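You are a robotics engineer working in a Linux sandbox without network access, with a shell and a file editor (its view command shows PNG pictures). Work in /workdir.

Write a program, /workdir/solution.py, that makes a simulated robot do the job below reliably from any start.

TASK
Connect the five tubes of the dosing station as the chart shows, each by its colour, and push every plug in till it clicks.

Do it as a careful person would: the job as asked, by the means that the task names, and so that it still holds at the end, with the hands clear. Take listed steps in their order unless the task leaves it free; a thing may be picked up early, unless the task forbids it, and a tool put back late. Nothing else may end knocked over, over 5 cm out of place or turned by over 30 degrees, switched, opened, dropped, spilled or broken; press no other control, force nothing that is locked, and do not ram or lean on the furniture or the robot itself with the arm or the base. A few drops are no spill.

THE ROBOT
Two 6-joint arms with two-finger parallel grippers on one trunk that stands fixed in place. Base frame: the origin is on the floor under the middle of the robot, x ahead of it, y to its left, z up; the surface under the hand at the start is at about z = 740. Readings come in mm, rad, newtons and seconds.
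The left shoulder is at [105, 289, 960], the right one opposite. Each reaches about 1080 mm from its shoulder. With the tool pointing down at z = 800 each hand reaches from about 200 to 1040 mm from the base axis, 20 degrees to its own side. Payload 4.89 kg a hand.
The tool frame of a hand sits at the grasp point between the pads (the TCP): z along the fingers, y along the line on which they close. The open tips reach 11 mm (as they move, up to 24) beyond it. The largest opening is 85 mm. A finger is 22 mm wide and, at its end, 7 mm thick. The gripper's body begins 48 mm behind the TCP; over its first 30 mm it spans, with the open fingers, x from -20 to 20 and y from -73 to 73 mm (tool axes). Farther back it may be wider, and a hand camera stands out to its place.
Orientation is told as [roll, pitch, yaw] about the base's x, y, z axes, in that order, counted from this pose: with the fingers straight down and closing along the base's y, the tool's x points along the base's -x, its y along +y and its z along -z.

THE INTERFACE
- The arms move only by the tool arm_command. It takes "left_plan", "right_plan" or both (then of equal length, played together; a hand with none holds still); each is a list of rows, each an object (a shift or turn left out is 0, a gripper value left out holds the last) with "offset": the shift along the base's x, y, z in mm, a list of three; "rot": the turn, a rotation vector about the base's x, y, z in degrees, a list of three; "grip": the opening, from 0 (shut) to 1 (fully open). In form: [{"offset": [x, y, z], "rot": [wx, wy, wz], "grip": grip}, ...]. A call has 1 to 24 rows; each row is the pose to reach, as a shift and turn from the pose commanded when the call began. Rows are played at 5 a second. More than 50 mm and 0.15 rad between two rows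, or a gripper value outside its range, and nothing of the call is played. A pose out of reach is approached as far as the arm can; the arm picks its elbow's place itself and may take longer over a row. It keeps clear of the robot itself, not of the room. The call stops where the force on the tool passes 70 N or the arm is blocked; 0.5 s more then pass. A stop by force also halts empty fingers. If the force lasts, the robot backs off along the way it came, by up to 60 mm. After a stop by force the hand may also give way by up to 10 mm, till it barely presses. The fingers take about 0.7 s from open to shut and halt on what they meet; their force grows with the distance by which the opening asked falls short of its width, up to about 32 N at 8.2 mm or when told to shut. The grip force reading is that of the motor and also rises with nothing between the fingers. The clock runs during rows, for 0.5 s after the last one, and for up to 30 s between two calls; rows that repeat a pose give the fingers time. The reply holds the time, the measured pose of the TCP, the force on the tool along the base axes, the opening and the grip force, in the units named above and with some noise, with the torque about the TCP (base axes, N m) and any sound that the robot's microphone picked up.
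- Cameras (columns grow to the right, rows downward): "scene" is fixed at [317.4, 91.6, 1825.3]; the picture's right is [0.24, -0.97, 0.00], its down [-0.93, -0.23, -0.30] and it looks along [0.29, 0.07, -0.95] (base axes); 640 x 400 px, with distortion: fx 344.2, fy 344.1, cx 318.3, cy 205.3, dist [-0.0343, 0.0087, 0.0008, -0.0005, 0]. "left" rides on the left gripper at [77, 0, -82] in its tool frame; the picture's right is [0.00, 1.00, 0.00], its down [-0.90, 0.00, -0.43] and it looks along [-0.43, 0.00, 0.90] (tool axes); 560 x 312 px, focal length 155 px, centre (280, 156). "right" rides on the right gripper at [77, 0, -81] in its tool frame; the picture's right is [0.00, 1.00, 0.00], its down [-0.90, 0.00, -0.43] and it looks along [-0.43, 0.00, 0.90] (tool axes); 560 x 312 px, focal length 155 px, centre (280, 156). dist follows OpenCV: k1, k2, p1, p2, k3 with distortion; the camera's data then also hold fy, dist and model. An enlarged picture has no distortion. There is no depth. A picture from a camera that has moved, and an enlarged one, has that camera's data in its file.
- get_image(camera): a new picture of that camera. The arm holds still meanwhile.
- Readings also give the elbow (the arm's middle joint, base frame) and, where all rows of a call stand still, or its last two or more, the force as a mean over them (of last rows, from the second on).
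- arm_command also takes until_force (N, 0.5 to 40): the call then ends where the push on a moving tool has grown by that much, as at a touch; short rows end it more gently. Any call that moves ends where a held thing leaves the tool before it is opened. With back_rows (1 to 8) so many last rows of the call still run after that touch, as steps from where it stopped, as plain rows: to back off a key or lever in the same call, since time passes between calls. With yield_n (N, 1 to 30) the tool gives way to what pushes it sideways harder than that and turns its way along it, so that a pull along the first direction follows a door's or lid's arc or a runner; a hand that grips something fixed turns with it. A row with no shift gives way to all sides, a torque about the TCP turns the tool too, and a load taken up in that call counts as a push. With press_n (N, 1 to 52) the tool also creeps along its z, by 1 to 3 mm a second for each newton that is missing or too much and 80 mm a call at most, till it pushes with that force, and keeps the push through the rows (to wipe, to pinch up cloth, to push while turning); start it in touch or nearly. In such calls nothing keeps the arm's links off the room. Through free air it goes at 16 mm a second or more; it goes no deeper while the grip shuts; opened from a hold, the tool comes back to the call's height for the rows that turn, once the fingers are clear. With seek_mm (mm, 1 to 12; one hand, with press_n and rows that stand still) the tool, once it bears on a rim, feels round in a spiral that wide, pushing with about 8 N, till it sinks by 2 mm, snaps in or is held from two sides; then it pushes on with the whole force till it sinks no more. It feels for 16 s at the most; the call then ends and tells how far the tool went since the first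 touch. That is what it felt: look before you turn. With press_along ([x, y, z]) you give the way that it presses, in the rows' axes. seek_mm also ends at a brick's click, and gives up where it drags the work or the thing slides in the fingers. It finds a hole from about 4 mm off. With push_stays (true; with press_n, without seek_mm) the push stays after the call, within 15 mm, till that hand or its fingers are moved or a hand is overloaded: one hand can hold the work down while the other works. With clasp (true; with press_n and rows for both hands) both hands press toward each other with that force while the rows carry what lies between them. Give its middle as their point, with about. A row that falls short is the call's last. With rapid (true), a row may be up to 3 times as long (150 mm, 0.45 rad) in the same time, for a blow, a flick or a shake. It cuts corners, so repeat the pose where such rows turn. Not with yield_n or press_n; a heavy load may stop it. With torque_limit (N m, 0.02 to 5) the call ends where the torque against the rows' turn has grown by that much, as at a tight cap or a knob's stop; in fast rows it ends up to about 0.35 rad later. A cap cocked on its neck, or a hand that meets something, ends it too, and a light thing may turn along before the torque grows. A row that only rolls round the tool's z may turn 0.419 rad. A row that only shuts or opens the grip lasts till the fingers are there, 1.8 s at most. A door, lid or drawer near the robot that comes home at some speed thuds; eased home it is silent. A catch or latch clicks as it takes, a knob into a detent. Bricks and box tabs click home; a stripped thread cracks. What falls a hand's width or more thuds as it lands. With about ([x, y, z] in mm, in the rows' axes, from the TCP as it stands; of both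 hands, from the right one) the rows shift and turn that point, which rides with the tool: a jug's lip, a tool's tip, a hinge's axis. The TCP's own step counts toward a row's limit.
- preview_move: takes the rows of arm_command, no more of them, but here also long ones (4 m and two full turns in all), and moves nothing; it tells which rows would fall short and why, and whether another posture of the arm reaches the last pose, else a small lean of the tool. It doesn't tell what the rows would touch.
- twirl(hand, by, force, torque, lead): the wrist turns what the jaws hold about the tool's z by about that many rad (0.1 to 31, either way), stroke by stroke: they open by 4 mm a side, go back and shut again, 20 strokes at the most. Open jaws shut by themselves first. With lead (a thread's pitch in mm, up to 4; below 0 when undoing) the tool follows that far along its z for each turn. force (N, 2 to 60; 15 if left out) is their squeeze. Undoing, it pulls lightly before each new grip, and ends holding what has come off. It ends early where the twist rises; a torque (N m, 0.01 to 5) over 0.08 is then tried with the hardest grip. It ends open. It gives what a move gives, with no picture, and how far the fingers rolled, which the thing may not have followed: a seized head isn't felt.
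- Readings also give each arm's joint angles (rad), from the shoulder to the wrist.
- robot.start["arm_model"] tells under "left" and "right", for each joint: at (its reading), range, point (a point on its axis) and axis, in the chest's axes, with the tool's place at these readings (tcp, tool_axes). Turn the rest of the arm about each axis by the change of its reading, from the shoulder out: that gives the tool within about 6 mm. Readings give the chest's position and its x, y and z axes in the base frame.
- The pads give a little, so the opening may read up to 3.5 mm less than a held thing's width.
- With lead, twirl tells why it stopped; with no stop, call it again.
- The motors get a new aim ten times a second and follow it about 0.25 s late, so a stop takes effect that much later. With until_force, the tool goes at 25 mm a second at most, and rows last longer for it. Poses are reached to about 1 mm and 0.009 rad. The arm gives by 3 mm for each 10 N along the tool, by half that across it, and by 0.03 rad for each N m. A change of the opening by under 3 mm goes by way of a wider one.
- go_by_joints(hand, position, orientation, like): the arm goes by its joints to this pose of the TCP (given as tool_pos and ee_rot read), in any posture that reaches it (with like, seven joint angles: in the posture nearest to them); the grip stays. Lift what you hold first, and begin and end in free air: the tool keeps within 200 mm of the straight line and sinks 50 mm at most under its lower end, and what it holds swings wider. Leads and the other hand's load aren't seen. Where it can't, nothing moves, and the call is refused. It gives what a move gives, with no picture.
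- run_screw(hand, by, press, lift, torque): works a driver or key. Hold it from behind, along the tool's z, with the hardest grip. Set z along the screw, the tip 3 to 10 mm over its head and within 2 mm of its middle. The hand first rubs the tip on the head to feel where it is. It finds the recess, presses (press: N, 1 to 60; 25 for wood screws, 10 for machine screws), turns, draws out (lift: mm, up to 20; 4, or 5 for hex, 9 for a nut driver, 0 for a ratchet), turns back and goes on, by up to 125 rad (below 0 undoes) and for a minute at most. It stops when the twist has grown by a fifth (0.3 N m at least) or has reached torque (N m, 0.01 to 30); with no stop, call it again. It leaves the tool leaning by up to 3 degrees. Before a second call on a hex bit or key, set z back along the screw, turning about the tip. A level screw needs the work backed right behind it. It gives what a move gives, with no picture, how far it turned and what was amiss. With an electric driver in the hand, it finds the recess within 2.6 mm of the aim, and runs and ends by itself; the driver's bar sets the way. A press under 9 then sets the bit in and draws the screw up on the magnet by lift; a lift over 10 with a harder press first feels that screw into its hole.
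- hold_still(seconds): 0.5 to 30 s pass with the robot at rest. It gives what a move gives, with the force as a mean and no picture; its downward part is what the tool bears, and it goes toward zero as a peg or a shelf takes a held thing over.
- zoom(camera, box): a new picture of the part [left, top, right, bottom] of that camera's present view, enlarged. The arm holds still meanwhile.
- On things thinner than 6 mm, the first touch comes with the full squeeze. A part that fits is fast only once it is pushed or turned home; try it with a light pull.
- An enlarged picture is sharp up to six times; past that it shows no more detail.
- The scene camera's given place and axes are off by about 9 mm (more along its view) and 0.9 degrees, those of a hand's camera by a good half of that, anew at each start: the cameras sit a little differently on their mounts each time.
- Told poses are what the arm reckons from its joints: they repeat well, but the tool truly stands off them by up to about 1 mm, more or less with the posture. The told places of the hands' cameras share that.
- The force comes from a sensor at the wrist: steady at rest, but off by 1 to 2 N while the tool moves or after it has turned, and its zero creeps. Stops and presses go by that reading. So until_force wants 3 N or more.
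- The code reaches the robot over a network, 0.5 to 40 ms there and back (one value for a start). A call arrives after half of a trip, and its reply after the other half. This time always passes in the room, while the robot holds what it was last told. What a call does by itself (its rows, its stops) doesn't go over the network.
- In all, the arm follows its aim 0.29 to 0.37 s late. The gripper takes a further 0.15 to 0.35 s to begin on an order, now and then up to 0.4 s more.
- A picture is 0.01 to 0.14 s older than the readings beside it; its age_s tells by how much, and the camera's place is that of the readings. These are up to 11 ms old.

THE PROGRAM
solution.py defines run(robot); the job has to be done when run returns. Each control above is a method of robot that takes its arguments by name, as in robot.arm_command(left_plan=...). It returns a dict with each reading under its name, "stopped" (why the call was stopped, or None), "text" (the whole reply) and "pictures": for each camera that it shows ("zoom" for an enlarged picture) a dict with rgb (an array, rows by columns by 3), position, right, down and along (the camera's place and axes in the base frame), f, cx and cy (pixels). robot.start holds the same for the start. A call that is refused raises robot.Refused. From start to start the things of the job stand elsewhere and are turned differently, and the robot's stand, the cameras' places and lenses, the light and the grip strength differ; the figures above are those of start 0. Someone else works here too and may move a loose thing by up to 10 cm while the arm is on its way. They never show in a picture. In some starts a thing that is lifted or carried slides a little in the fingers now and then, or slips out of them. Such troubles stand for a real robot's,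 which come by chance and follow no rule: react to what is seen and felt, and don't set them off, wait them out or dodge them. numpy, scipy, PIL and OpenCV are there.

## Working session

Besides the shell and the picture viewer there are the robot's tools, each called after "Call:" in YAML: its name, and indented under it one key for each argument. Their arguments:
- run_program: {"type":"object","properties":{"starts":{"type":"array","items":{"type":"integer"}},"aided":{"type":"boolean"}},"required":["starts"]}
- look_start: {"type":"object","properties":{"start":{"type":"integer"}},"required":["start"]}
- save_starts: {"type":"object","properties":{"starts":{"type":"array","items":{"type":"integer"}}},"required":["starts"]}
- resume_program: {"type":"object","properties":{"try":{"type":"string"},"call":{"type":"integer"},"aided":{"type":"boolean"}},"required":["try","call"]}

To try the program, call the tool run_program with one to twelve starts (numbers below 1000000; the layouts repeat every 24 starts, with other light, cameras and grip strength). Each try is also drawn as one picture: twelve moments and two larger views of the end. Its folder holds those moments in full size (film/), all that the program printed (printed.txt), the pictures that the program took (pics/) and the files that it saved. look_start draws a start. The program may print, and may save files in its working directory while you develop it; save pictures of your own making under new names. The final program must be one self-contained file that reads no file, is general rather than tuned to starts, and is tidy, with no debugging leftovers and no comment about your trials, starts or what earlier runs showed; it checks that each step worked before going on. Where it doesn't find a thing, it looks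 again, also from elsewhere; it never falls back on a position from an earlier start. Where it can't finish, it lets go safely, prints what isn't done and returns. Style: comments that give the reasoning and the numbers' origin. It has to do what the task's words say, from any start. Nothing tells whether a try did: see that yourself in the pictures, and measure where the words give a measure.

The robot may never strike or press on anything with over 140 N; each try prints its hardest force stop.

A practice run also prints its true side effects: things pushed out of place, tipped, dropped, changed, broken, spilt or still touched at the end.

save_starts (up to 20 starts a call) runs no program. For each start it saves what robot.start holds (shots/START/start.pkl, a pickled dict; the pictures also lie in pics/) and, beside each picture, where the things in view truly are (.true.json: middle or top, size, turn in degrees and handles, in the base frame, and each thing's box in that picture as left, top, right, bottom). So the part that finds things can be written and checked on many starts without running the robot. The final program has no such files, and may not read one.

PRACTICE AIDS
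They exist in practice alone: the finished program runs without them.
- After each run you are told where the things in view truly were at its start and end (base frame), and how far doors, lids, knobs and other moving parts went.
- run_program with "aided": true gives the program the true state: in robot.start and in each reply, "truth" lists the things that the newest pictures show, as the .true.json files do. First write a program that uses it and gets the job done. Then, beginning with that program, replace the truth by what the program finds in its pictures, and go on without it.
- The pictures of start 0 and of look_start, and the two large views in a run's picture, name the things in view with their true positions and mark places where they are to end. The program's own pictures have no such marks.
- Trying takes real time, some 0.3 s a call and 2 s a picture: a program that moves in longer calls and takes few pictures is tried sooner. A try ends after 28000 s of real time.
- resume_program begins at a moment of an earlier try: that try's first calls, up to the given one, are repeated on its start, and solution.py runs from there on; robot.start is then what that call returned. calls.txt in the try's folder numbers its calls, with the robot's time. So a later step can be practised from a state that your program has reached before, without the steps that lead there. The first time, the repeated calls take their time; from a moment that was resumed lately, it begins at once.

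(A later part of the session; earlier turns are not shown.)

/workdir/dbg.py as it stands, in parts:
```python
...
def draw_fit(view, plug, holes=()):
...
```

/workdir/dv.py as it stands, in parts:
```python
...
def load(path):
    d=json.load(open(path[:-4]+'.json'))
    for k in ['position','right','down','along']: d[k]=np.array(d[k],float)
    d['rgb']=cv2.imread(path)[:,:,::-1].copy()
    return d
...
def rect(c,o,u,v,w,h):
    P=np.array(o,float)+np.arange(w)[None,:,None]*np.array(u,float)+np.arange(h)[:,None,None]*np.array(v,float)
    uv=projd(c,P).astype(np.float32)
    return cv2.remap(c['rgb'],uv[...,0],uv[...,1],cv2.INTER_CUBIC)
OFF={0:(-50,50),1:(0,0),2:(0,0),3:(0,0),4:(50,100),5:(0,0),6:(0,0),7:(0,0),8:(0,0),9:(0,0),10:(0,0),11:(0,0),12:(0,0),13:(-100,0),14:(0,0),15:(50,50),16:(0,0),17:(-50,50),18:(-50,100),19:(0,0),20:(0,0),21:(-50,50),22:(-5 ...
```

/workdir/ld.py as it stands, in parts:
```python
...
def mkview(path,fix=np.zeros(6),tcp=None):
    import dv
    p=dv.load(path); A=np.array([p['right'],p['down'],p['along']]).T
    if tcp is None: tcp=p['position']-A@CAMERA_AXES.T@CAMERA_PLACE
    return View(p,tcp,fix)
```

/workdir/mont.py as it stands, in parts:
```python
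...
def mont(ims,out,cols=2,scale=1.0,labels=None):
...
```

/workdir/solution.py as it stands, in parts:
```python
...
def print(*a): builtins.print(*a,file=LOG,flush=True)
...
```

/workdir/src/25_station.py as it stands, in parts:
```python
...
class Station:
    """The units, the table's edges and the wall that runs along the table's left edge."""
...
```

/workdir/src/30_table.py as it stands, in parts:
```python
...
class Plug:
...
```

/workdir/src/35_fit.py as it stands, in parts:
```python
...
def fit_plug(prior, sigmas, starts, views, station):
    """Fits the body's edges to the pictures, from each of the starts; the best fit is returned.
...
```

```bash
cd /workdir && cat lib0.py ld.py dbg.py dv.py solution.py t_cal.py
```

```text
import numpy as np, time
from scipy.spatial.transform import Rotation as Rot
R0=np.diag([-1.,1.,-1.])
def ori(yaw,tilt):
    return Rot.from_euler('z',yaw,degrees=True).as_matrix()@Rot.from_euler('y',-tilt,degrees=True).as_matrix()@R0
class B:
    def __init__(s,robot):
        s.r=robot; s.last=robot.start
    def pose(s,h):
        return np.array(s.last[h+'_tool_pos'],float), Rot.from_euler('xyz',s.last[h+'_ee_rot']).as_matrix()@R0
    def cmd(s,**k):
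        t=time.time()
        s.last=s.r.arm_command(**k)
        print('  cmd',{a:b for a,b in k.items() if 'plan' not in a},'stopped',s.last['stopped'],'t',s.last['t'],'real',round(time.time()-t,1),list(s.last.get('pictures',{})))
        return s.last
    def go(s,h,p,R=None,grip=None,step=40,**k):
        p0,Ra=s.pose(h)
        d=np.array(p,float)-p0
        w=np.zeros(3) if R is None else Rot.from_matrix(R@Ra.T).as_rotvec()
        n=int(max(1,np.ceil(np.linalg.norm(d)/step),np.ceil(np.linalg.norm(w)/0.14)))
        done=0
        while done<n:
            m=min(24,n-done)
            rows=[dict(offset=list(map(float,d*(i+1)/n)),rot=list(map(float,np.degrees(w)*(i+1)/n))) for i in range(m)]
            if grip is not None:
                for r in rows:r['grip']=grip
            r=s.cmd(**{h+'_plan':rows},**k)
            done+=m
            if r['stopped']:break
        print('  at',r[h+'_tool_pos'],r[h+'_ee_rot'],r[h+'_ft_force'],r[h+'_opening'],r[h+'_joint angles'])
        return r
    def grip(s,h,g,n=1):
        r=s.cmd(**{h+'_plan':[dict(grip=g)]*n}); print('  grip',r[h+'_opening'],r[h+'_grasp_force']); return r
    def zoom(s,c,box):
        t=time.time();r=s.r.zoom(camera=c,box=box); p=r['pictures']['zoom']
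        print('  zoom',c,box,p['rgb'].shape,p['f'],p['cx'],p['cy'],round(time.time()-t,1)); return p
    def img(s,c):
        t=time.time();r=s.r.get_image(camera=c); print('  img',c,round(time.time()-t,1)); return r['pictures'][c]
import glob,sys
VERBOSE=False
def log(*a):
    if VERBOSE: print(*a)
def show(*a): pass
for _f in sorted(glob.glob('/workdir/src/*.py'))+['/workdir/dbg.py']:
    exec(compile(open(_f).read(),_f,'exec'))
def mkview(path,fix=np.zeros(6),tcp=None):
    import dv
    p=dv.load(path); A=np.array([p['right'],p['down'],p['along']]).T
    if tcp is None: tcp=p['position']-A@CAMERA_AXES.T@CAMERA_PLACE
    return View(p,tcp,fix)
def draw_map(m, tubes, marks=()):
    im = np.clip(m.relative * 110, 0, 255).astype(np.uint8)[:, :, ::-1].copy()
    def px(p): return np.round(m.cell(np.asarray(p, float))[..., ::-1]).astype(np.int32)
    for t in tubes:
        cv2.polylines(im, [px(t.path)], False, (0, 0, 255), 1)
        for p in t.plugs:
            if p: cv2.arrowedLine(im, tuple(map(int, px(p.at(-15)))), tuple(map(int, px(p.at(30)))), (0, 255, 0) if not p.socket else (255, 0, 255), 1, tipLength=0.2)
    for a in marks:
        cv2.polylines(im, [px(a)], False, (255, 255, 0), 1)
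    return im[::-1, ::-1].copy()


def draw_fit(view, plug, holes=()):
    im = view.rgb.astype(np.uint8)[:, :, ::-1].copy()
    if plug is not None:
        pts, _, outer = plug_outline(plug, view)
        for p, o in zip(view.project(plug.middle + pts @ plug_axes(plug).T), outer):
            cv2.circle(im, tuple(map(int, np.round(p))), 1, (0, 0, 255) if o else (0, 255, 0), -1)
        cv2.drawMarker(im, tuple(map(int, np.round(view.project(plug.at(NOZZLE_END))))), (255, 0, 255), cv2.MARKER_CROSS, 8)
    for h in holes:
        cv2.drawMarker(im, tuple(map(int, np.round(view.project(h)))), (0, 255, 255), cv2.MARKER_TILTED_CROSS, 8)
    return im
import json,cv2,numpy as np,glob,os,pickle
from mont import mont
def load(path):
    d=json.load(open(path[:-4]+'.json'))
    for k in ['position','right','down','along']: d[k]=np.array(d[k],float)
    d['rgb']=cv2.imread(path)[:,:,::-1].copy()
    return d
def proj(c,P):
    q=(np.asarray(P,float)-c['position'])@np.array([c['right'],c['down'],c['along']]).T
    return np.stack([c['cx']+c['f']*q[...,0]/q[...,2],c['cy']+c['f']*q[...,1]/q[...,2]],-1)
def ray(c,uv):
    d=c['right']*(uv[0]-c['cx'])/c['f']+c['down']*(uv[1]-c['cy'])/c['f']+c['along']
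    return d/np.linalg.norm(d)
def tri(obs):
    A=np.zeros((3,3));b=np.zeros(3)
    for c,uv in obs:
        d=ray(c,uv);M=np.eye(3)-np.outer(d,d);A+=M;b+=M@c['position']
    return np.linalg.solve(A,b)
def projd(c,P):
    q=(np.asarray(P,float)-c['position'])@np.array([c['right'],c['down'],c['along']]).T
    x=q[...,0]/q[...,2];y=q[...,1]/q[...,2]
    if 'dist' in c:
        k1,k2,p1,p2,k3=c['dist'];r2=x*x+y*y;g=1+k1*r2+k2*r2*r2+k3*r2**3
        x,y=x*g+2*p1*x*y+p2*(r2+2*x*x),y*g+p1*(r2+2*y*y)+2*p2*x*y
    return np.stack([c['cx']+c['f']*x,c['cy']+c.get('fy',c['f'])*y],-1)
def rect(c,o,u,v,w,h):
    P=np.array(o,float)+np.arange(w)[None,:,None]*np.array(u,float)+np.arange(h)[:,None,None]*np.array(v,float)
    uv=projd(c,P).astype(np.float32)
    return cv2.remap(c['rgb'],uv[...,0],uv[...,1],cv2.INTER_CUBIC)
OFF={0:(-50,50),1:(0,0),2:(0,0),3:(0,0),4:(50,100),5:(0,0),6:(0,0),7:(0,0),8:(0,0),9:(0,0),10:(0,0),11:(0,0),12:(0,0),13:(-100,0),14:(0,0),15:(50,50),16:(0,0),17:(-50,50),18:(-50,100),19:(0,0),20:(0,0),21:(-50,50),22:(-50,50),23:(0,0)}
LOG=open("log.txt","w")
import builtins
def print(*a): builtins.print(*a,file=LOG,flush=True)
import numpy as np, time
from scipy.spatial.transform import Rotation as Rot
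R0=np.diag([-1.,1.,-1.])
def ori(yaw,tilt):
    return Rot.from_euler('z',yaw,degrees=True).as_matrix()@Rot.from_euler('y',-tilt,degrees=True).as_matrix()@R0
class B:
    def __init__(s,robot):
        s.r=robot; s.last=robot.start
    def pose(s,h):
        return np.array(s.last[h+'_tool_pos'],float), Rot.from_euler('xyz',s.last[h+'_ee_rot']).as_matrix()@R0
    def cmd(s,**k):
        t=time.time()
        s.last=s.r.arm_command(**k)
        print('  cmd',{a:b for a,b in k.items() if 'plan' not in a},'stopped',s.last['stopped'],'t',s.last['t'],'real',round(time.time()-t,1),list(s.last.get('pictures',{})))
        return s.last
    def go(s,h,p,R=None,grip=None,step=40,**k):
        p0,Ra=s.pose(h)
        d=np.array(p,float)-p0
        w=np.zeros(3) if R is None else Rot.from_matrix(R@Ra.T).as_rotvec()
        n=int(max(1,np.ceil(np.linalg.norm(d)/step),np.ceil(np.linalg.norm(w)/0.14)))
        done=0
        while done<n:
            m=min(24,n-done)
            rows=[dict(offset=list(map(float,d*(i+1)/n)),rot=list(map(float,np.degrees(w)*(i+1)/n))) for i in range(m)]
            if grip is not None:
                for r in rows:r['grip']=grip
            r=s.cmd(**{h+'_plan':rows},**k)
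            done+=m
            if r['stopped']:break
        print('  at',r[h+'_tool_pos'],r[h+'_ee_rot'],r[h+'_ft_force'],r[h+'_opening'],r[h+'_joint angles'])
        return r
    def grip(s,h,g,n=1):
        r=s.cmd(**{h+'_plan':[dict(grip=g)]*n}); print('  grip',r[h+'_opening'],r[h+'_grasp_force']); return r
    def zoom(s,c,box):
        t=time.time();r=s.r.zoom(camera=c,box=box); p=r['pictures']['zoom']
        print('  zoom',c,box,p['rgb'].shape,p['f'],p['cx'],p['cy'],round(time.time()-t,1)); return p
    def img(s,c):
        t=time.time();r=s.r.get_image(camera=c); print('  img',c,round(time.time()-t,1)); return r['pictures'][c]
def ori3(yaw,tilt,roll=0):
    return Rot.from_euler('ZXY',[yaw,roll,-tilt],degrees=True).as_matrix()@R0
def zoom_at(b,h,P,mag):
    p,R=b.pose(h); C=p+R@[77,0,-82]; q=R.T@(np.array(P)-C)
    d=q@[-.431,0,.902]; u=280+155.1*q[1]/d; v=156+155.1*(q@[-.902,0,-.431])/d
    w,hh=280/mag,156/mag
    u=np.clip(u,w,560-w);v=np.clip(v,hh,312-hh)
    return b.zoom(h,[float(u-w),float(v-hh),float(u+w),float(v+hh)])

def run(robot):
    b=B(robot); h='right'
    F=np.array([735,70,790.])
    b.go('left',[450,380,1120])
    for yaw,tilt,roll,cam in [(0,35,0,[-230,0,110]),(45,25,0,[-190,-50,130]),(0,5,0,[-190,0,170]),(-45,25,0,[-190,50,130]),(0,30,25,[-170,0,110]),(0,30,-25,[-170,0,110])]:
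        R=ori3(yaw,tilt,roll); p=F+cam-R@[77,0,-82]
        b.go(h,p,R); zoom_at(b,h,F,3)
    S=np.array([700.6,-213.8,790])
    R=ori3(0,30); b.go(h,S+[-200,0,110]-R@[77,0,-82],R); zoom_at(b,h,S,4)
    R=ori3(0,10); b.go(h,S+[-140,0,200]-R@[77,0,-82],R); zoom_at(b,h,S,4)
    b.go(h,[560,-200,900],ori3(0,0),grip=0.32); b.go(h,[560,-200,900]); b.zoom('scene',[200,0,480,330])
    b.go(h,[560,-200,900],ori3(-90,0)); b.zoom('scene',[200,0,480,330])
    P=np.array([508,-129,748.]); R=ori3(-92,10); G=P-R[:,2]*15-[0,0,-1.5]
    for dz in [130,45]:
        b.go(h,G+[0,0,dz],R); zoom_at(b,h,P,6)
    b.go(h,G,R);b.grip(h,0); b.go(h,G+[0,0,80]); b.zoom(h,[225,150,335,211])
    R=ori3(-3,10); n=np.array([np.cos(.052),-np.sin(.052),0]); G=S-27.5*n-R[:,2]*15+[0,0,1.5]
    b.go(h,G-n*45+[0,0,40],R,step=25); b.go(h,G-n*45,R); b.zoom(h,[190,155,370,255])
    b.go(h,G-n*20,R); b.zoom(h,[190,155,370,255])
    b.go(h,G-n*4,R);b.go(h,G-n*4,R); b.zoom(h,[190,155,370,255])
    for i in range(20):
        r=b.cmd(right_plan=[dict(offset=list(n*1.5))]*3)
        print('PUSH',r['right_tool_pos'],r['right_ee_rot'],r['right_ft_force'],r.get('heard'))
        if r.get('heard'): break
    b.zoom(h,[190,155,370,255]); b.zoom('scene',[330,180,560,390])
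    for i in range(5):
        r=b.cmd(right_plan=[dict(offset=list(-n*1.5))]*3)
        print('PULL',r['right_tool_pos'],r['right_ee_rot'],r['right_ft_force'],r.get('heard'))
        if r['right_ft_force'][0]>7: break
    b.grip(h,0.35); p,_=b.pose(h); b.go(h,p+[-15,0,80]); b.go(h,[550,-100,1000],ori3(0,0)); b.img(h)
from dv import *
import ld; from ld import *
np.set_printoptions(suppress=True,precision=2,linewidth=170)
FIX={}
for s in [0,10,12,15]:
    f=sorted(glob.glob(f'runs/005_start{s}/pics/*zoom.png')); O=np.array([*OFF[s],0.])
    for h,fs in [('left',f[3:9]),('right',f[15:21])]:
        F=O+[740,68,790]; obs=[]; V=[]
        for n in fs:
            v=View(load(n)); V.append(v)
            for k in (-1,0,1):
                H=find_holes(v,F+[0,56*k,0],0,14,14)
                if len(H)==1: obs.append((v,k,v.project(H[0])))
                else: print('  miss',n,k,len(H))
        def res(x):
            for v in V: v.correct(x[:6])
            r=[]
            for v,k,uv in obs:
                P=np.array([x[6],x[7],x[10]])+heading(90+x[8])*k*x[9]
                r+=list((v.project(P)-uv)*np.linalg.norm(P-v.place)/v.f/0.4)
            return np.r_[r,x[:3]/0.01,x[3:6]/4,(x[10]-790)/ZS]
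        for ZS in [100,0.7]:
            o=least_squares(res,np.r_[np.zeros(6),F[:2],0,56,790],x_scale='jac')
            sd=np.sqrt(np.diag(np.linalg.inv(o.jac.T@o.jac)))
            print(s,h,len(obs),np.degrees(o.x[:3]),o.x[3:6],o.x[6:]-[*O[:2],0,0,0],'rms',round(np.std(o.fun[:-7])*.4,2),'sd',np.degrees(sd[:3]),sd[3:6],sd[10].round(1))
        FIX[s,h]=o.x[:6]
pickle.dump(FIX,open('fix.pkl','wb'))
```

```bash
cd /workdir && cat t_map.py mont.py && cat runs/006*/log.txt | cut -c1-200 | head -120; ls runs/* | head -60; ls runs/006*/pics | tr '\n' ' '
```

```text
from dv import *
import ld,time; from ld import *
np.set_printoptions(suppress=True,precision=1,linewidth=170)
FIX=pickle.load(open('fix.pkl','rb')); ims=[]
for s in [0,10,12,15]:
    O=np.array(OFF[s]); D=f'runs/005_start{s}/pics/'
    print(s,'rings',find_pump_rings(mkview(D+'003_left.png',FIX[s,'left']))-O)
    st=Station(O+[740,130]); f=sorted(glob.glob(D+'*zoom.png'))
    for h,ids in [('left',[9,11]),('right',[22])]:
        for i,n in zip(ids,['DEV can','WATER can'] if h=='left' else ['GUM can']):
            v=mkview(f[i],FIX[s,h]); u=st.units[n]
            H=[v.at_height(x,790) for x in find_holes(v,u.place,0,40,30)]
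            if H: u.place=H[0]
            print('   ',n,H,can_yaw(u,[v]))
    V=[mkview(n,FIX[s,'left']) for n in f[:3]]
    st.measure_edges(V); print('   edges',st.front-O[0],st.left-O[1],st.right-O[1])
    t=time.time(); m=TableMap(V,st,O+[400,-320],O+[790,610])
    T=sum([m.find_tubes(c,n,[]) for c,n in zip(COLOURS,(2,1,2))],[]); m.count_cover(T)
    print('   time',time.time()-t)
    for t in T: print('   ',t.colour,len(t.path)*5-5,round(t.cost,1),t.cover,[(p.at(2.5)[:2].round().tolist(),round(p.yaw),round(float(p.score),2)) if p else None for p in t.plugs])
    ims.append(draw_map(m,T))
mont(ims,'v/a.png',2,0.75)
import cv2,numpy as np,sys,os
def mont(ims,out,cols=2,scale=1.0,labels=None):
    ims=[cv2.imread(i) if isinstance(i,str) else i for i in ims]
    if scale!=1: ims=[cv2.resize(i,None,fx=scale,fy=scale,interpolation=cv2.INTER_CUBIC if scale>1 else cv2.INTER_AREA) for i in ims]
    H=max(i.shape[0] for i in ims);W=max(i.shape[1] for i in ims)
    rows=(len(ims)+cols-1)//cols
    M=np.zeros((H*rows,W*cols,3),np.uint8)
    for k,i in enumerate(ims):
        i=np.ascontiguousarray(i)
        if i.ndim==2:i=cv2.cvtColor(i,cv2.COLOR_GRAY2BGR)
        if labels: i=i.copy(); cv2.putText(i,str(labels[k]),(3,14),0,0.5,(0,0,255),1)
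        M[k//cols*H:k//cols*H+i.shape[0],k%cols*W:k%cols*W+i.shape[1]]=i
    cv2.imwrite(out,M)
if __name__=='__main__':
    out,cols,scale=sys.argv[1],int(sys.argv[2]),float(sys.argv[3])
    mont(sys.argv[4:],out,cols,scale,[os.path.basename(a)[:-4] for a in sys.argv[4:]])
  cmd {} stopped None t 1.5 real 1.2 []
  at [449.4, 379.8, 1120.0] [0.002, -0.004, 0.0] [0.4, 0.4, 0.3] 85.2 [-0.246, -0.298, 0.0, 1.881, 1.587, 1.571, -0.248]
  cmd {} stopped None t 3.4 real 2.0 []
  at [614.5, 69.5, 876.6] [-0.002, -0.611, -0.003] [-1.2, -1.0, 1.6] 85.2 [0.658, 0.653, 0.0, 1.681, 2.836, 1.934, 0.569]
  zoom right [187.36210371898335, 114.94010339725347, 374.02877038565, 218.94010339725347] (312, 560, 3) 465.2 277.9 123.3 1.4
  cmd {} stopped None t 5.3 real 1.4 []
  at [619.7, 94.4, 878.5] [0.0, -0.438, 0.789] [-1.4, -2.5, 2.0] 85.2 [0.531, 0.627, 0.0, 1.628, 2.679, 1.463, -0.234]
  zoom right [114.45505685137987, 108.55145070063378, 301.1217235180465, 212.55145070063378] (312, 560, 3) 465.2 496.6 142.2 1.1
  cmd {} stopped None t 7.5 real 1.4 []
  at [628.5, 70.0, 885.5] [0.002, -0.087, 0.001] [-0.7, 0.2, 0.5] 85.2 [0.546, 0.686, 0.0, 1.333, 2.094, 1.614, 0.543]
  zoom right [186.46581296492235, 153.26584476703164, 373.132479631589, 257.26584476703164] (312, 560, 3) 465.2 280.6 8.1 0.7
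  cmd {} stopped None t 9.7 real 1.3 []
  at [619.1, 46.4, 877.8] [0.002, -0.437, -0.79] [-1.4, 1.4, 0.3] 85.2 [0.651, 0.7, 0.0, 1.389, 2.152, 2.004, 1.426]
  zoom right [258.51674577723765, 109.36194440125715, 445.1834124439043, 213.36194440125715] (312, 560, 3) 465.1 64.5 139.8 0.8
  cmd {} stopped None t 11.8 real 1.9 []
  at [672.9, 82.9, 871.0] [0.491, -0.469, -0.237] [-1.3, -1.5, -0.4] 85.2 [0.49, 0.712, 0.0, 1.658, 3.032, 1.485, 0.639]
  zoom right [150.60217027900768, 114.49884486027696, 337.2688369456743, 218.49884486027696] (312, 560, 3) 465.1 388.1 124.5 1.2
  cmd {} stopped None t 14.0 real 2.1 []
  at [673.0, 56.6, 869.9] [-0.492, -0.468, 0.244] [-0.9, 0.8, 3.0] 85.2 [0.674, 0.813, 0.0, 1.328, 2.349, 2.208, 0.482]
  zoom right [222.58604947639043, 115.28750993349206, 409.25271614305706, 219.28750993349206] (312, 560, 3) 465.1 172.2 122.1 0.7
  cmd {} stopped None t 16.1 real 1.7 []
  at [607.1, -213.8, 867.9] [-0.002, -0.524, 0.0] [-1.9, -0.4, 1.3] 85.2 [0.166, 0.368, 0.0, 2.194, 3.079, 1.655, 0.143]
  zoom right [210.15522333349315, 132.45207006225908, 350.15522333349315, 210.45207006225908] (312, 560, 3) 620.2 279.2 94.0 0.7
  cmd {} stopped None t 17.4 real 0.9 []
  at [651.7, -213.4, 921.9] [-0.004, -0.174, -0.002] [-1.5, -0.7, 0.7] 85.2 [0.131, 0.351, 0.0, 1.803, 2.328, 1.597, 0.131]
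  zoom right [210.16047542922473, 115.28728052600741, 350.16047542922473, 193.2872805260074] (312, 560, 3) 620.2 279.2 162.8 1.1
  cmd {} stopped None t 19.5 real 1.4 []
  at [559.3, -200.5, 900.7] [0.002, -0.002, -0.004] [0.2, 0.0, 1.7] 26.7 [0.166, 0.26, 0.0, 1.93, 2.194, 1.569, 0.169]
  cmd {} stopped None t 20.4 real 0.7 []
  at [560.7, -199.7, 899.8] [0.002, -0.002, -0.004] [-0.6, 0.2, 1.0] 26.7 [0.166, 0.265, 0.0, 1.929, 2.196, 1.571, 0.169]
  zoom scene [200, 0, 480, 330] (397, 640, 3) 511.8 293.5 247.4 1.0
  cmd {} stopped None t 23.5 real 1.6 []
  at [560.1, -200.4, 899.8] [0.0, -0.002, -1.567] [-0.2, 2.1, -1.8] 26.7 [0.168, 0.264, 0.0, 1.929, 2.192, 1.573, 1.733]
  zoom scene [200, 0, 480, 330] (397, 640, 3) 511.8 293.5 247.4 1.3
  cmd {} stopped None t 24.9 real 0.8 []
  at [507.9, -126.4, 894.7] [0.002, -0.173, -1.609] [0.0, 2.3, -1.5] 26.7 [0.4, 0.297, 0.0, 1.888, 2.112, 1.726, 2.014]
  zoom right [233.2716785414194, 96.79525699225411, 326.60501187475273, 148.7952569922541] (312, 560, 3) 930.3 280.3 355.2 0.4
  cmd {} stopped None t 26.2 real 0.7 []
  at [507.7, -126.4, 809.0] [-0.002, -0.171, -1.609] [-0.1, 1.8, -0.7] 26.7 [0.398, 0.44, 0.0, 1.963, 2.328, 1.724, 2.014]
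  zoom right [233.84271031878316, 130.93151866530022, 327.1760436521165, 182.93151866530022] (312, 560, 3) 929.6 277.0 150.6 0.5
  cmd {} stopped None t 27.3 real 0.7 []
  at [508.4, -126.2, 765.4] [0.003, -0.175, -1.601] [-0.6, 1.9, 2.4] 27.3 [0.401, 0.527, 0.0, 1.984, 2.442, 1.73, 2.007]
  cmd {} stopped None t 28.6 real 1.0 []
  grip 18.9 23.0
  cmd {} stopped None t 29.7 real 1.8 []
  at [508.0, -126.6, 842.0] [0.002, -0.175, -1.603] [-0.9, 2.9, -2.7] 18.9 [0.4, 0.379, 0.0, 1.943, 2.25, 1.73, 2.007]
  zoom right [225, 150, 335, 211] (312, 560, 3) 789.4 280.0 31.3 0.7
  cmd {} stopped None t 32.9 real 3.7 []
  at [626.0, -210.2, 847.1] [0.0, -0.178, -0.054] [-0.9, -0.5, 1.2] 18.9 [0.145, 0.424, 0.0, 1.941, 2.538, 1.606, 0.197]
  cmd {} stopped None t 34.0 real 1.3 []
  at [625.9, -210.0, 805.9] [0.002, -0.171, -0.047] [-0.5, -0.3, 0.9] 18.9 [0.145, 0.503, 0.0, 1.96, 2.63, 1.602, 0.188]
  zoom right [190, 155, 370, 255] (312, 560, 3) 482.4 280.0 3.6 1.1
  cmd {} stopped None t 34.9 real 1.1 []
  at [650.1, -210.7, 806.3] [0.0, -0.178, -0.056] [-1.6, 0.0, 0.4] 18.9 [0.14, 0.538, 0.0, 1.895, 2.609, 1.606, 0.192]
  zoom right [190, 155, 370, 255] (312, 560, 3) 482.4 280.0 3.6 0.7
  cmd {} stopped None t 35.8 real 1.1 []
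  at [666.4, -212.3, 806.3] [0.002, -0.171, -0.054] [-0.9, 0.4, 0.5] 18.9 [0.131, 0.564, 0.0, 1.845, 2.576, 1.6, 0.183]
  cmd {} stopped None t 36.7 real 1.0 []
  at [667.0, -211.6, 806.2] [-0.001, -0.18, -0.045] [-0.5, -0.1, 0.7] 18.9 [0.133, 0.564, 0.0, 1.848, 2.59, 1.604, 0.176]
  zoom right [190, 155, 370, 255] (312, 560, 3) 482.4 280.0 3.6 0.7
  cmd {} stopped None t 38.0 real 1.2 []
PUSH [667.6, -212.2, 806.4] [-0.001, -0.18, -0.045] [-0.8, -0.2, 0.9] None
  cmd {} stopped None t 39.4 real 1.3 []
PUSH [669.6, -212.4, 806.3] [-0.002, -0.18, -0.047] [-1.0, 0.4, 0.2] None
  cmd {} stopped None t 40.6 real 1.8 []
PUSH [671.0, -212.0, 806.2] [-0.002, -0.18, -0.046] [-0.8, 0.6, 0.8] None
  cmd {} stopped None t 41.9 real 1.3 []
PUSH [672.6, -212.3, 806.4] [0.0, -0.18, -0.047] [-1.6, 0.5, 0.6] None
  cmd {} stopped None t 43.2 real 1.3 []
PUSH [674.0, -212.3, 807.0] [0.0, -0.18, -0.045] [-2.4, 1.2, 1.8] None
  cmd {} stopped None t 44.5 real 1.4 []
PUSH [675.3, -212.5, 807.1] [-0.002, -0.178, -0.047] [-4.0, 0.0, 1.4] None
  cmd {} stopped None t 45.8 real 1.9 []
PUSH [675.7, -212.8, 807.2] [0.0, -0.176, -0.046] [-4.7, 2.2, 1.6] None
  cmd {} stopped None t 47.1 real 1.3 []
PUSH [677.2, -212.5, 807.1] [-0.002, -0.178, -0.047] [-4.2, -0.4, 1.6] None
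  cmd {} stopped None t 48.4 real 1.4 []
PUSH [679.3, -212.8, 807.0] [-0.002, -0.178, -0.047] [-4.3, 2.0, 3.5] None
  cmd {} stopped None t 49.7 real 1.4 []
PUSH [680.1, -212.7, 807.1] [-0.004, -0.176, -0.049] [-7.3, -0.7, 4.3] None
  cmd {} stopped None t 51.0 real 2.6 []
PUSH [680.7, -212.9, 807.2] [-0.004, -0.175, -0.047] [-9.6, -1.2, 4.6] None
  cmd {} stopped None t 52.3 real 1.6 []
PUSH [681.9, -212.8, 807.2] [-0.004, -0.173, -0.047] [-12.4, -0.7, 5.5] None
  cmd {} stopped None t 53.6 real 1.4 []
PUSH [683.5, -212.8, 807.1] [-0.004, -0.173, -0.047] [-10.4, -0.6, 5.0] None
  cmd {} stopped None t 54.9 real 1.8 []
PUSH [685.0, -213.0, 806.9] [-0.004, -0.173, -0.047] [-10.3, -0.5, 5.3] snap
  zoom right [190, 155, 370, 255] (312, 560, 3) 482.4 280.0 3.6 1.1
  zoom scene [330, 180, 560, 390] (397, 640, 3) 801.5 80.4 47.7 0.8
  cmd {} stopped None t 56.3 real 1.6 []
PULL [685.0, -213.0, 806.8] [-0.002, -0.176, -0.047] [-5.5, 0.3, 4.6] None
  cmd {} stopped None t 57.6 real 1.2 []
PULL [685.0, -213.0, 806.8] [-0.002, -0.178, -0.047] [-1.5, 0.1, 4.0] None
  cmd {} stopped None t 58.9 real 1.4 []
PULL [684.9, -213.0, 806.7] [-0.004, -0.182, -0.049] [5.8, -0.7, 0.6] None
  cmd {} stopped None t 60.1 real 1.4 []
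PULL [684.4, -213.1, 807.1] [-0.002, -0.183, -0.047] [9.0, 1.5, 0.2] None
  cmd {} stopped None t 62.3 real 2.3 []
  grip 30.4 0.0
  cmd {} stopped None t 63.6 real 0.8 []
  at [666.4, -212.8, 886.4] [-0.007, -0.173, -0.045] [-0.4, 0.1, 1.1] 30.4 [0.133, 0.431, 0.0, 1.792, 2.393, 1.609, 0.176]
  cmd {} stopped None t 65.3 real 1.3 []
  at [549.6, -100.1, 999.9] [0.002, -0.003, -0.007] [0.4, 0.2, 0.1] 30.4 [0.347, 0.236, 0.0, 1.677, 1.918, 1.571, 0.354]
  img right 1.3
runs/003_start0:
calls.txt
film
film.png
pics
printed.txt
solution.py

runs/004_start0:
calls.txt
film
film.png
pics
printed.txt
solution.py

runs/005_start0:
calls.txt
film
film.png
pics
printed.txt
solution.py

runs/005_start10:
calls.txt
film
film.png
pics
printed.txt
solution.py

runs/005_start12:
calls.txt
film
film.png
pics
printed.txt
solution.py

runs/005_start15:
calls.txt
film
film.png
pics
printed.txt
solution.py

runs/006_start8:
calls.txt
film
film.png
log.txt
pics
printed.txt
solution.py
000_left.json 000_left.png 000_right.json 000_right.png 000_scene.json 000_scene.png 003_zoom.json 003_zoom.png 006_zoom.json 006_zoom.png 008_zoom.json 008_zoom.png 010_zoom.json 010_zoom.png 013_zoom.json 013_zoom.png 015_zoom.json 015_zoom.png 017_zoom.json 017_zoom.png 020_zoom.json 020_zoom.png 023_zoom.json 023_zoom.png 026_zoom.json 026_zoom.png 028_zoom.json 028_zoom.png 030_zoom.json 030_zoom.png 035_zoom.json 035_zoom.png 039_zoom.json 039_zoom.png 041_zoom.json 041_zoom.png 044_zoom.json 044_zoom.png 063_zoom.json 063_zoom.png 064_zoom.json 064_zoom.png 074_right.json 074_right.png 
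```

View /workdir/start0/pics/000_scene.png

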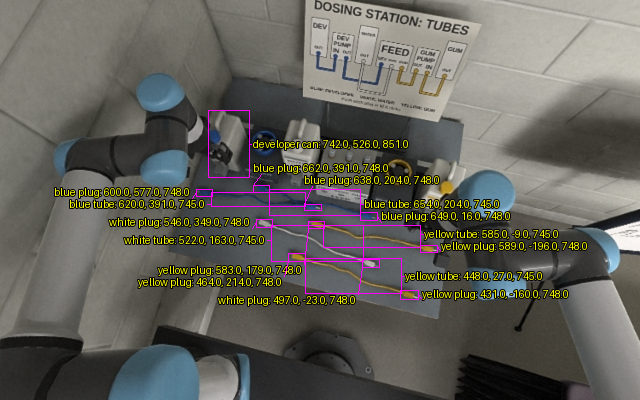

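```bash
cd /workdir && ls shots/0 shots/0/pics && python -c "
import json
d=json.load(open('shots/0/pics/000_scene.true.json'))
print(json.dumps(d)[:1800])
" ; cat > v_all.py <<'E'
from dv import *
import sys
ims=[]
for s in range(int(sys.argv[1]),int(sys.argv[2])):
    c=load(f'shots/{s}/pics/000_scene.png'); O=OFF[s]
    im=rect(c,[O[0]+800,O[1]+640,745],[0,-2,0],[-2,0,0],490,215)[:,:,::-1]
    im=np.clip(im.astype(float)*1.5,0,255).astype(np.uint8)
    ims.append(im)
mont(ims,'v/a.png',3,1.0,list(range(int(sys.argv[1]),int(sys.argv[2]))))
E
python v_all.py 0 12; cp v/a.png v/b.png; python v_all.py 12 24
```

```text
shots/0:
pics
start.pkl

shots/0/pics:
000_left.json
000_left.png
000_left.true.json
000_right.json
000_right.png
000_right.true.json
000_scene.json
000_scene.png
000_scene.true.json
{"time_s": 0.0, "things": [{"name": "blue tube", "centre": [620.0, 391.0, 745.0], "corners": [[635.0, 230.0, 748.0], [603.0, 552.0, 748.0], [603.0, 552.0, 748.0], [635.0, 230.0, 748.0]], "top_z": 748.0, "box": [211, 192, 305, 206]}, {"name": "blue plug", "centre": [600.0, 577.0, 748.0], "size": [19.0, 16.0, 55.0], "yaw": 6.0, "tilt": 90, "foot_top_z": [740.0, 756.0], "box": [196, 189, 212, 196]}, {"name": "blue plug", "centre": [638.0, 204.0, 748.0], "size": [19.0, 16.0, 55.0], "yaw": 6.0, "tilt": 90, "foot_top_z": [740.0, 756.0], "box": [304, 204, 321, 210]}, {"name": "blue tube", "centre": [654.0, 204.0, 745.0], "corners": [[650.0, 42.0, 748.0], [661.0, 365.0, 748.0], [661.0, 365.0, 748.0], [650.0, 42.0, 748.0]], "top_z": 748.0, "box": [269, 189, 360, 215]}, {"name": "blue plug", "centre": [662.0, 391.0, 748.0], "size": [19.0, 16.0, 55.0], "yaw": -2.0, "tilt": 90, "foot_top_z": [740.0, 756.0], "box": [253, 185, 269, 192]}, {"name": "blue plug", "centre": [649.0, 16.0, 748.0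], "size": [19.0, 16.0, 55.0], "yaw": -2.0, "tilt": 90, "foot_top_z": [740.0, 756.0], "box": [360, 212, 377, 220]}, {"name": "white tube", "centre": [522.0, 163.0, 745.0], "corners": [[543.0, 324.0, 748.0], [543.0, 324.0, 748.0], [501.0, 2.0, 748.0], [501.0, 2.0, 748.0]], "top_z": 748.0, "box": [271, 225, 363, 261]}, {"name": "white plug", "centre": [546.0, 349.0, 748.0], "size": [19.0, 16.0, 55.0], "yaw": -8.0, "tilt": 90, "foot_top_z": [740.0, 756.0], "box": [256, 219, 272, 227]}, {"name": "white plug", "centre": [497.0, -23.0, 748.0], "size": [19.0, 16.0, 55.0], "yaw": -8.0, "tilt": 90, "foot_top_z": [740.0, 756.0], "box": [362, 259, 379, 267]}, {"name": "yellow tube", "centre": [585.0, -9.0, 745.0], "corners": [[588.0, -171.0, 748.0], [584.0, 153.0, 748.0], [584.0, 153.0, 748.0], [588.0, -171.0,
```

View /workdir/v/b.png

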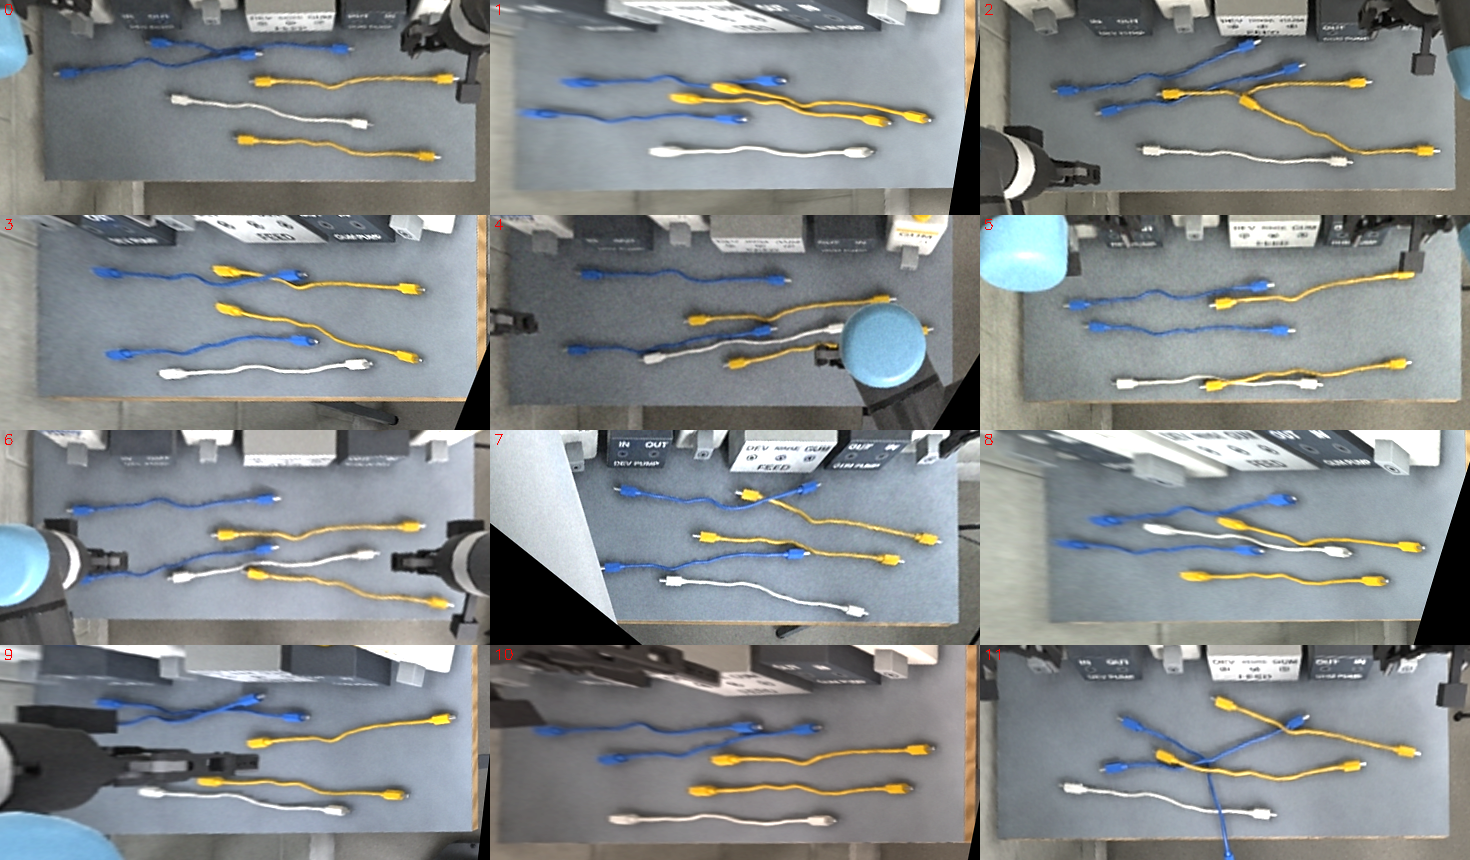

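View /workdir/v/a.png

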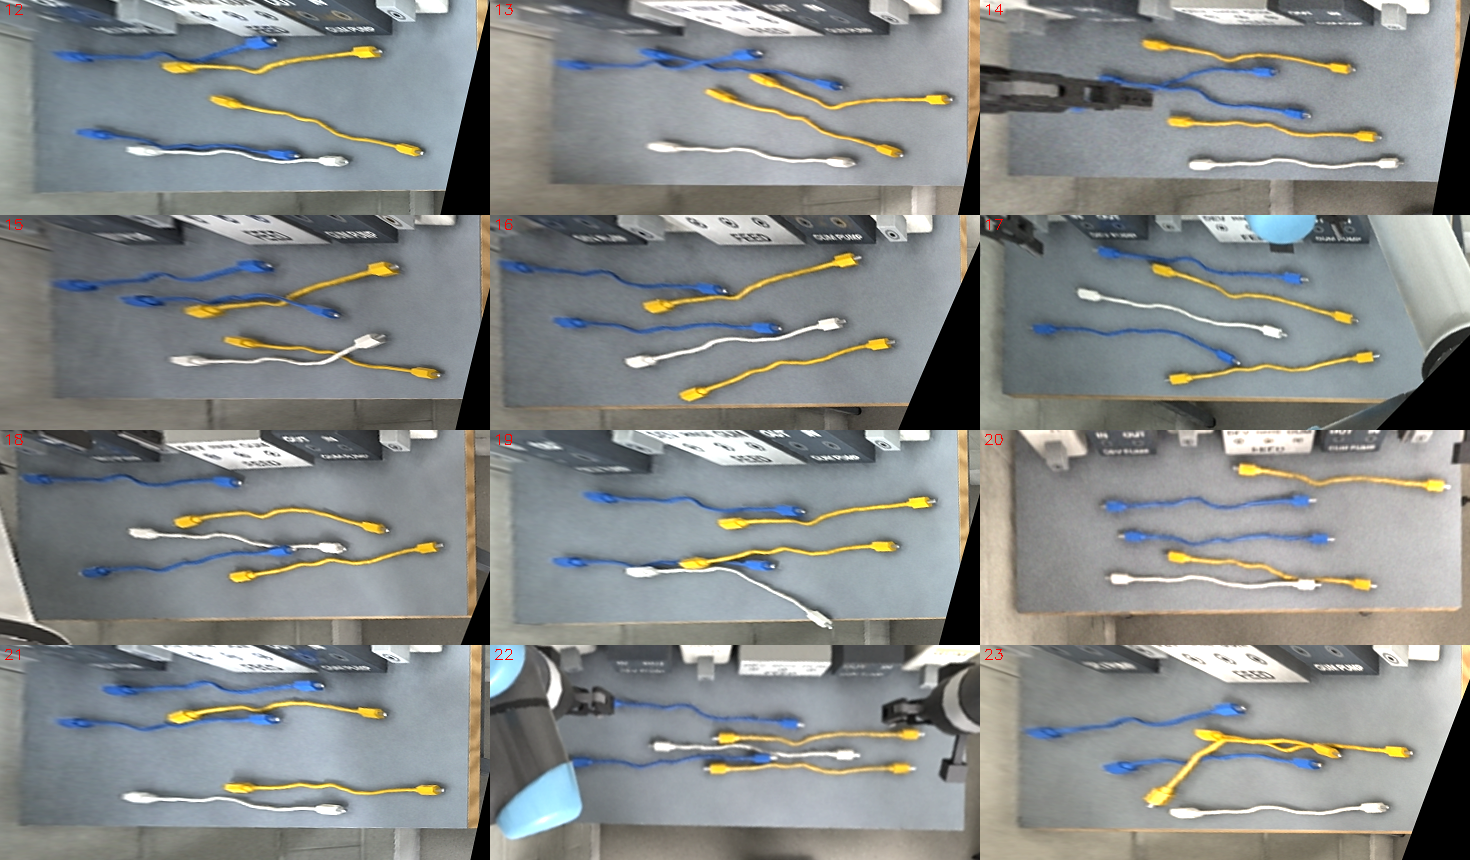

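```bash
cd /workdir && cat > t_fit.py <<'E'
from dv import *
import ld,time; from ld import *
np.set_printoptions(suppress=True,precision=2,linewidth=170)
fix=np.r_[np.radians([-.17,-.13,-.09]),3.27,-2.16,5.31]
D='runs/006_start8/pics/'
T={28:[507.9,-126.4,894.7],30:[507.7,-126.4,809.0],35:[508.0,-126.6,842.0],39:[625.9,-210.0,805.9],41:[650.1,-210.7,806.3],44:[667.0,-211.6,806.2]}
V={k:mkview(D+'%03d_zoom.png'%k,fix,t) for k,t in T.items()}
st=Station([740,130]); ims=[]
def pr(p): print('  ',p.middle,'yaw %.1f pitch %.1f roll %.1f score %.2f'%(p.yaw,p.pitch,p.roll,p.score))
for d in [(0,0,0),(3,3,6),(-4,-3,-8)]:
    p=Plug(YELLOW,np.array([508+d[0],-126.5+d[1],PLUG_Z]),-92+d[2])
    t=time.time()
    a=fit_plug(p,np.array([5,5,1,10,2,5.]),[np.zeros(6)],[V[28]],st); pr(a)
    b=fit_plug(a,np.array([5,5,4,10,8,15.]),[np.zeros(6)],[V[28],V[30]],st); pr(b); print(time.time()-t)
ims+=[draw_fit(V[28],b),draw_fit(V[30],b)]
for k in (35,39,41,44):
    v=V[k]; e=Rotation.from_matrix(v.tool@TOOL_DOWN).as_euler('ZXY',degrees=True)
    p=Plug(YELLOW,v.tcp+v.tool@[0,0,16.5],e[0])
    for s in [np.zeros(6),[3,0,2,0,5,0],[-3,0,-2,0,-5,0]]:
        c=fit_plug(p,np.array([5,.4,3,1,10,15.]),[s],[v],st); print(k,v.tool.T@(c.middle-v.tcp),v.tool.T@(c.at(30)-v.tcp),end=''); pr(c)
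    ims.append(draw_fit(v,c))
mont(ims,'v/a.png',2,1.2)
E
python t_fit.py; python - <<'E'
import pickle,numpy as np
for s in range(24):
    d=pickle.load(open(f'/workdir/shots/{s}/start.pkl','rb'))
    print(s,d['left_tool_pos'],np.round(d['left_ee_rot'],1),d['right_tool_pos'],np.round(d['right_ee_rot'],1))
print([k for k in d]); print(d['arm_model']['left'])
E
```

```text
   [ 508.16 -125.41  748.2 ] yaw -92.2 pitch 0.1 roll -0.2 score 0.92
   [ 508.26 -124.87  749.37] yaw -92.2 pitch -0.7 roll -0.0 score 0.92
0.08998322486877441
   [ 508.17 -125.38  748.24] yaw -92.2 pitch 0.0 roll -0.2 score 0.92
   [ 508.26 -124.87  749.37] yaw -92.2 pitch -0.7 roll -0.0 score 0.92
0.07299447059631348
   [ 508.15 -125.43  748.15] yaw -92.3 pitch 0.1 roll -0.3 score 0.92
   [ 508.26 -124.87  749.37] yaw -92.2 pitch -0.7 roll -0.0 score 0.92
0.0723428726196289
35 [ 2.56  0.3  17.66] [-27.     0.21  22.78]   [ 508.36 -127.13  824.16] yaw -91.8 pitch 0.1 roll -0.2 score 0.67
35 [ 2.56  0.3  17.66] [-27.01   0.21  22.77]   [ 508.36 -127.13  824.16] yaw -91.8 pitch 0.1 roll -0.2 score 0.67
35 [ 2.56  0.3  17.66] [-27.01   0.21  22.77]   [ 508.36 -127.13  824.16] yaw -91.8 pitch 0.1 roll -0.2 score 0.67
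39 [ 2.62  0.34 17.6 ] [-26.91   0.12  22.87]   [ 626.35 -209.63  788.11] yaw -3.0 pitch -0.3 roll -0.2 score 0.77
39 [ 2.62  0.34 17.6 ] [-26.91   0.12  22.87]   [ 626.35 -209.63  788.11] yaw -3.0 pitch -0.3 roll -0.2 score 0.77
39 [ 2.62  0.34 17.6 ] [-26.91   0.12  22.87]   [ 626.35 -209.63  788.11] yaw -3.0 pitch -0.3 roll -0.2 score 0.77
41 [ 2.74  0.25 17.43] [-26.79   0.09  22.71]   [ 650.53 -210.47  788.66] yaw -3.4 pitch 0.2 roll -1.1 score 0.72
41 [ 2.74  0.25 17.43] [-26.79   0.09  22.71]   [ 650.53 -210.47  788.66] yaw -3.4 pitch 0.2 roll -1.1 score 0.72
41 [ 2.74  0.25 17.43] [-26.79   0.09  22.71]   [ 650.53 -210.47  788.66] yaw -3.4 pitch 0.2 roll -1.1 score 0.72
44 [ 2.74  0.28 17.42] [-26.81   0.14  22.63]   [ 667.45 -211.33  788.57] yaw -2.8 pitch 0.4 roll -1.0 score 0.76
44 [ 2.74  0.28 17.42] [-26.81   0.14  22.63]   [ 667.46 -211.33  788.57] yaw -2.8 pitch 0.4 roll -1.0 score 0.76
44 [ 2.74  0.28 17.42] [-26.81   0.14  22.63]   [ 667.45 -211.33  788.57] yaw -2.8 pitch 0.4 roll -1.0 score 0.76
0 [615.1, 467.3, 1051.5] [0. 0. 0.] [549.1, -110.6, 1076.5] [ 0.  0. -0.]
1 [436.0, 351.9, 1058.4] [0. 0. 0.] [535.9, -163.0, 1113.9] [0. 0. 0.]
2 [431.4, 357.9, 1037.2] [ 0. -0. -0.] [647.2, -145.4, 1020.7] [0. 0. 0.]
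3 [633.6, 346.9, 1033.2] [ 0. -0.  0.] [554.6, -84.7, 1059.3] [0. 0. 0.]
4 [599.7, 481.0, 1089.1] [0. 0. 0.] [560.0, -26.0, 1067.0] [ 0.  0. -0.]
5 [588.4, 332.0, 1095.1] [0. 0. 0.] [613.8, -79.4, 1037.3] [0. 0. 0.]
6 [550.3, 399.4, 1044.6] [0. 0. 0.] [549.2, -110.6, 1050.8] [ 0.  0. -0.]
7 [602.9, 439.2, 1111.2] [0. 0. 0.] [596.0, -87.7, 1043.0] [0. 0. 0.]
8 [527.6, 373.9, 1031.9] [ 0. -0. -0.] [553.2, -90.5, 1044.3] [0. 0. 0.]
9 [575.2, 383.5, 1065.2] [0. 0. 0.] [583.2, -138.1, 1046.0] [0. 0. 0.]
10 [674.8, 369.6, 1070.0] [ 0. -0.  0.] [627.2, -190.5, 1038.0] [0. 0. 0.]
11 [642.1, 398.7, 1025.1] [-0.  0.  0.] [607.4, -150.8, 1089.9] [ 0.  0. -0.]
12 [448.8, 336.0, 1057.8] [0. 0. 0.] [544.2, -133.5, 1100.4] [ 0. -0.  0.]
13 [422.4, 368.5, 1064.0] [0. 0. 0.] [552.4, -96.5, 1025.5] [ 0.  0. -0.]
14 [546.5, 412.1, 1103.4] [0. 0. 0.] [553.7, -85.8, 1119.1] [ 0. -0.  0.]
15 [485.7, 427.1, 1023.6] [ 0. -0.  0.] [555.7, -72.6, 1041.9] [ 0.  0. -0.]
16 [493.1, 367.2, 1128.4] [0. 0. 0.] [551.5, -100.5, 1106.5] [ 0. -0.  0.]
17 [490.2, 345.7, 1069.9] [0. 0. 0.] [555.9, -69.7, 1018.3] [0. 0. 0.]
18 [423.2, 442.2, 1064.6] [ 0.  0. -0.] [560.0, 16.8, 1053.5] [ 0.  0. -0.]
19 [448.8, 336.1, 1044.0] [0. 0. 0.] [545.9, -126.4, 1077.6] [ 0. -0.  0.]
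20 [639.8, 435.2, 1122.8] [ 0. -0. -0.] [625.9, -162.6, 1021.3] [0. 0. 0.]
21 [415.4, 376.7, 1068.7] [0. 0. 0.] [473.2, -35.5, 1109.3] [ 0. -0.  0.]
22 [554.5, 455.9, 1109.7] [0. 0. 0.] [557.8, -53.1, 1050.0] [0. 0. 0.]
23 [550.2, 386.2, 1039.0] [0. 0. 0.] [545.9, -126.5, 1123.4] [0. 0. 0.]
['stopped', 'text', 't', 'left_tool_pos', 'left_ee_rot', 'left_ft_force', 'left_ft_torque', 'left_opening', 'left_grasp_force', 'left_joint angles', 'left_elbow', 'right_tool_pos', 'right_ee_rot', 'right_ft_force', 'right_ft_torque', 'right_opening', 'right_grasp_force', 'right_joint angles', 'right_elbow', 'chest position', 'chest axes', 'pictures', 'arm_model']
{'at': [-0.20735, -0.01204, 0.0, 1.85145, 1.83993, 1.57097, -0.20752], 'range': [[-2.96706, 2.96706], [-1.65806, 1.95477], [0.0, 0.0], [0.03491, 2.86234], [-1.15192, 4.76475], [-2.96706, 2.96706], [-3.05433, 3.05433]], 'point': [[60.0, 420.0, 0.0], [88.4, 285.0, 0.0], [88.4, 285.0, 0.0], [56.5, 412.1, 425.0], [426.3, 489.9, 320.9], [452.4, 365.6, 320.9], [550.3, 386.2, 221.0]], 'axis': [[0.0, 0.0, -1.0], [-0.2059, 0.9786, 0.0], [0.0, 0.0, 0.0], [-0.2059, 0.9786, 0.0], [0.2059, -0.9786, 0.0], [0.9786, 0.2059, 0.0004], [-0.0004, -0.0003, 1.0]], 'slides': [False, False, False, False, False, False, False], 'tcp': [550.4, 386.3, 78.9], 'tool_axes': [[-1.0, 0.0002, -0.0004], [0.0002, 1.0, 0.0003], [0.0004, 0.0003, -1.0]]}
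```

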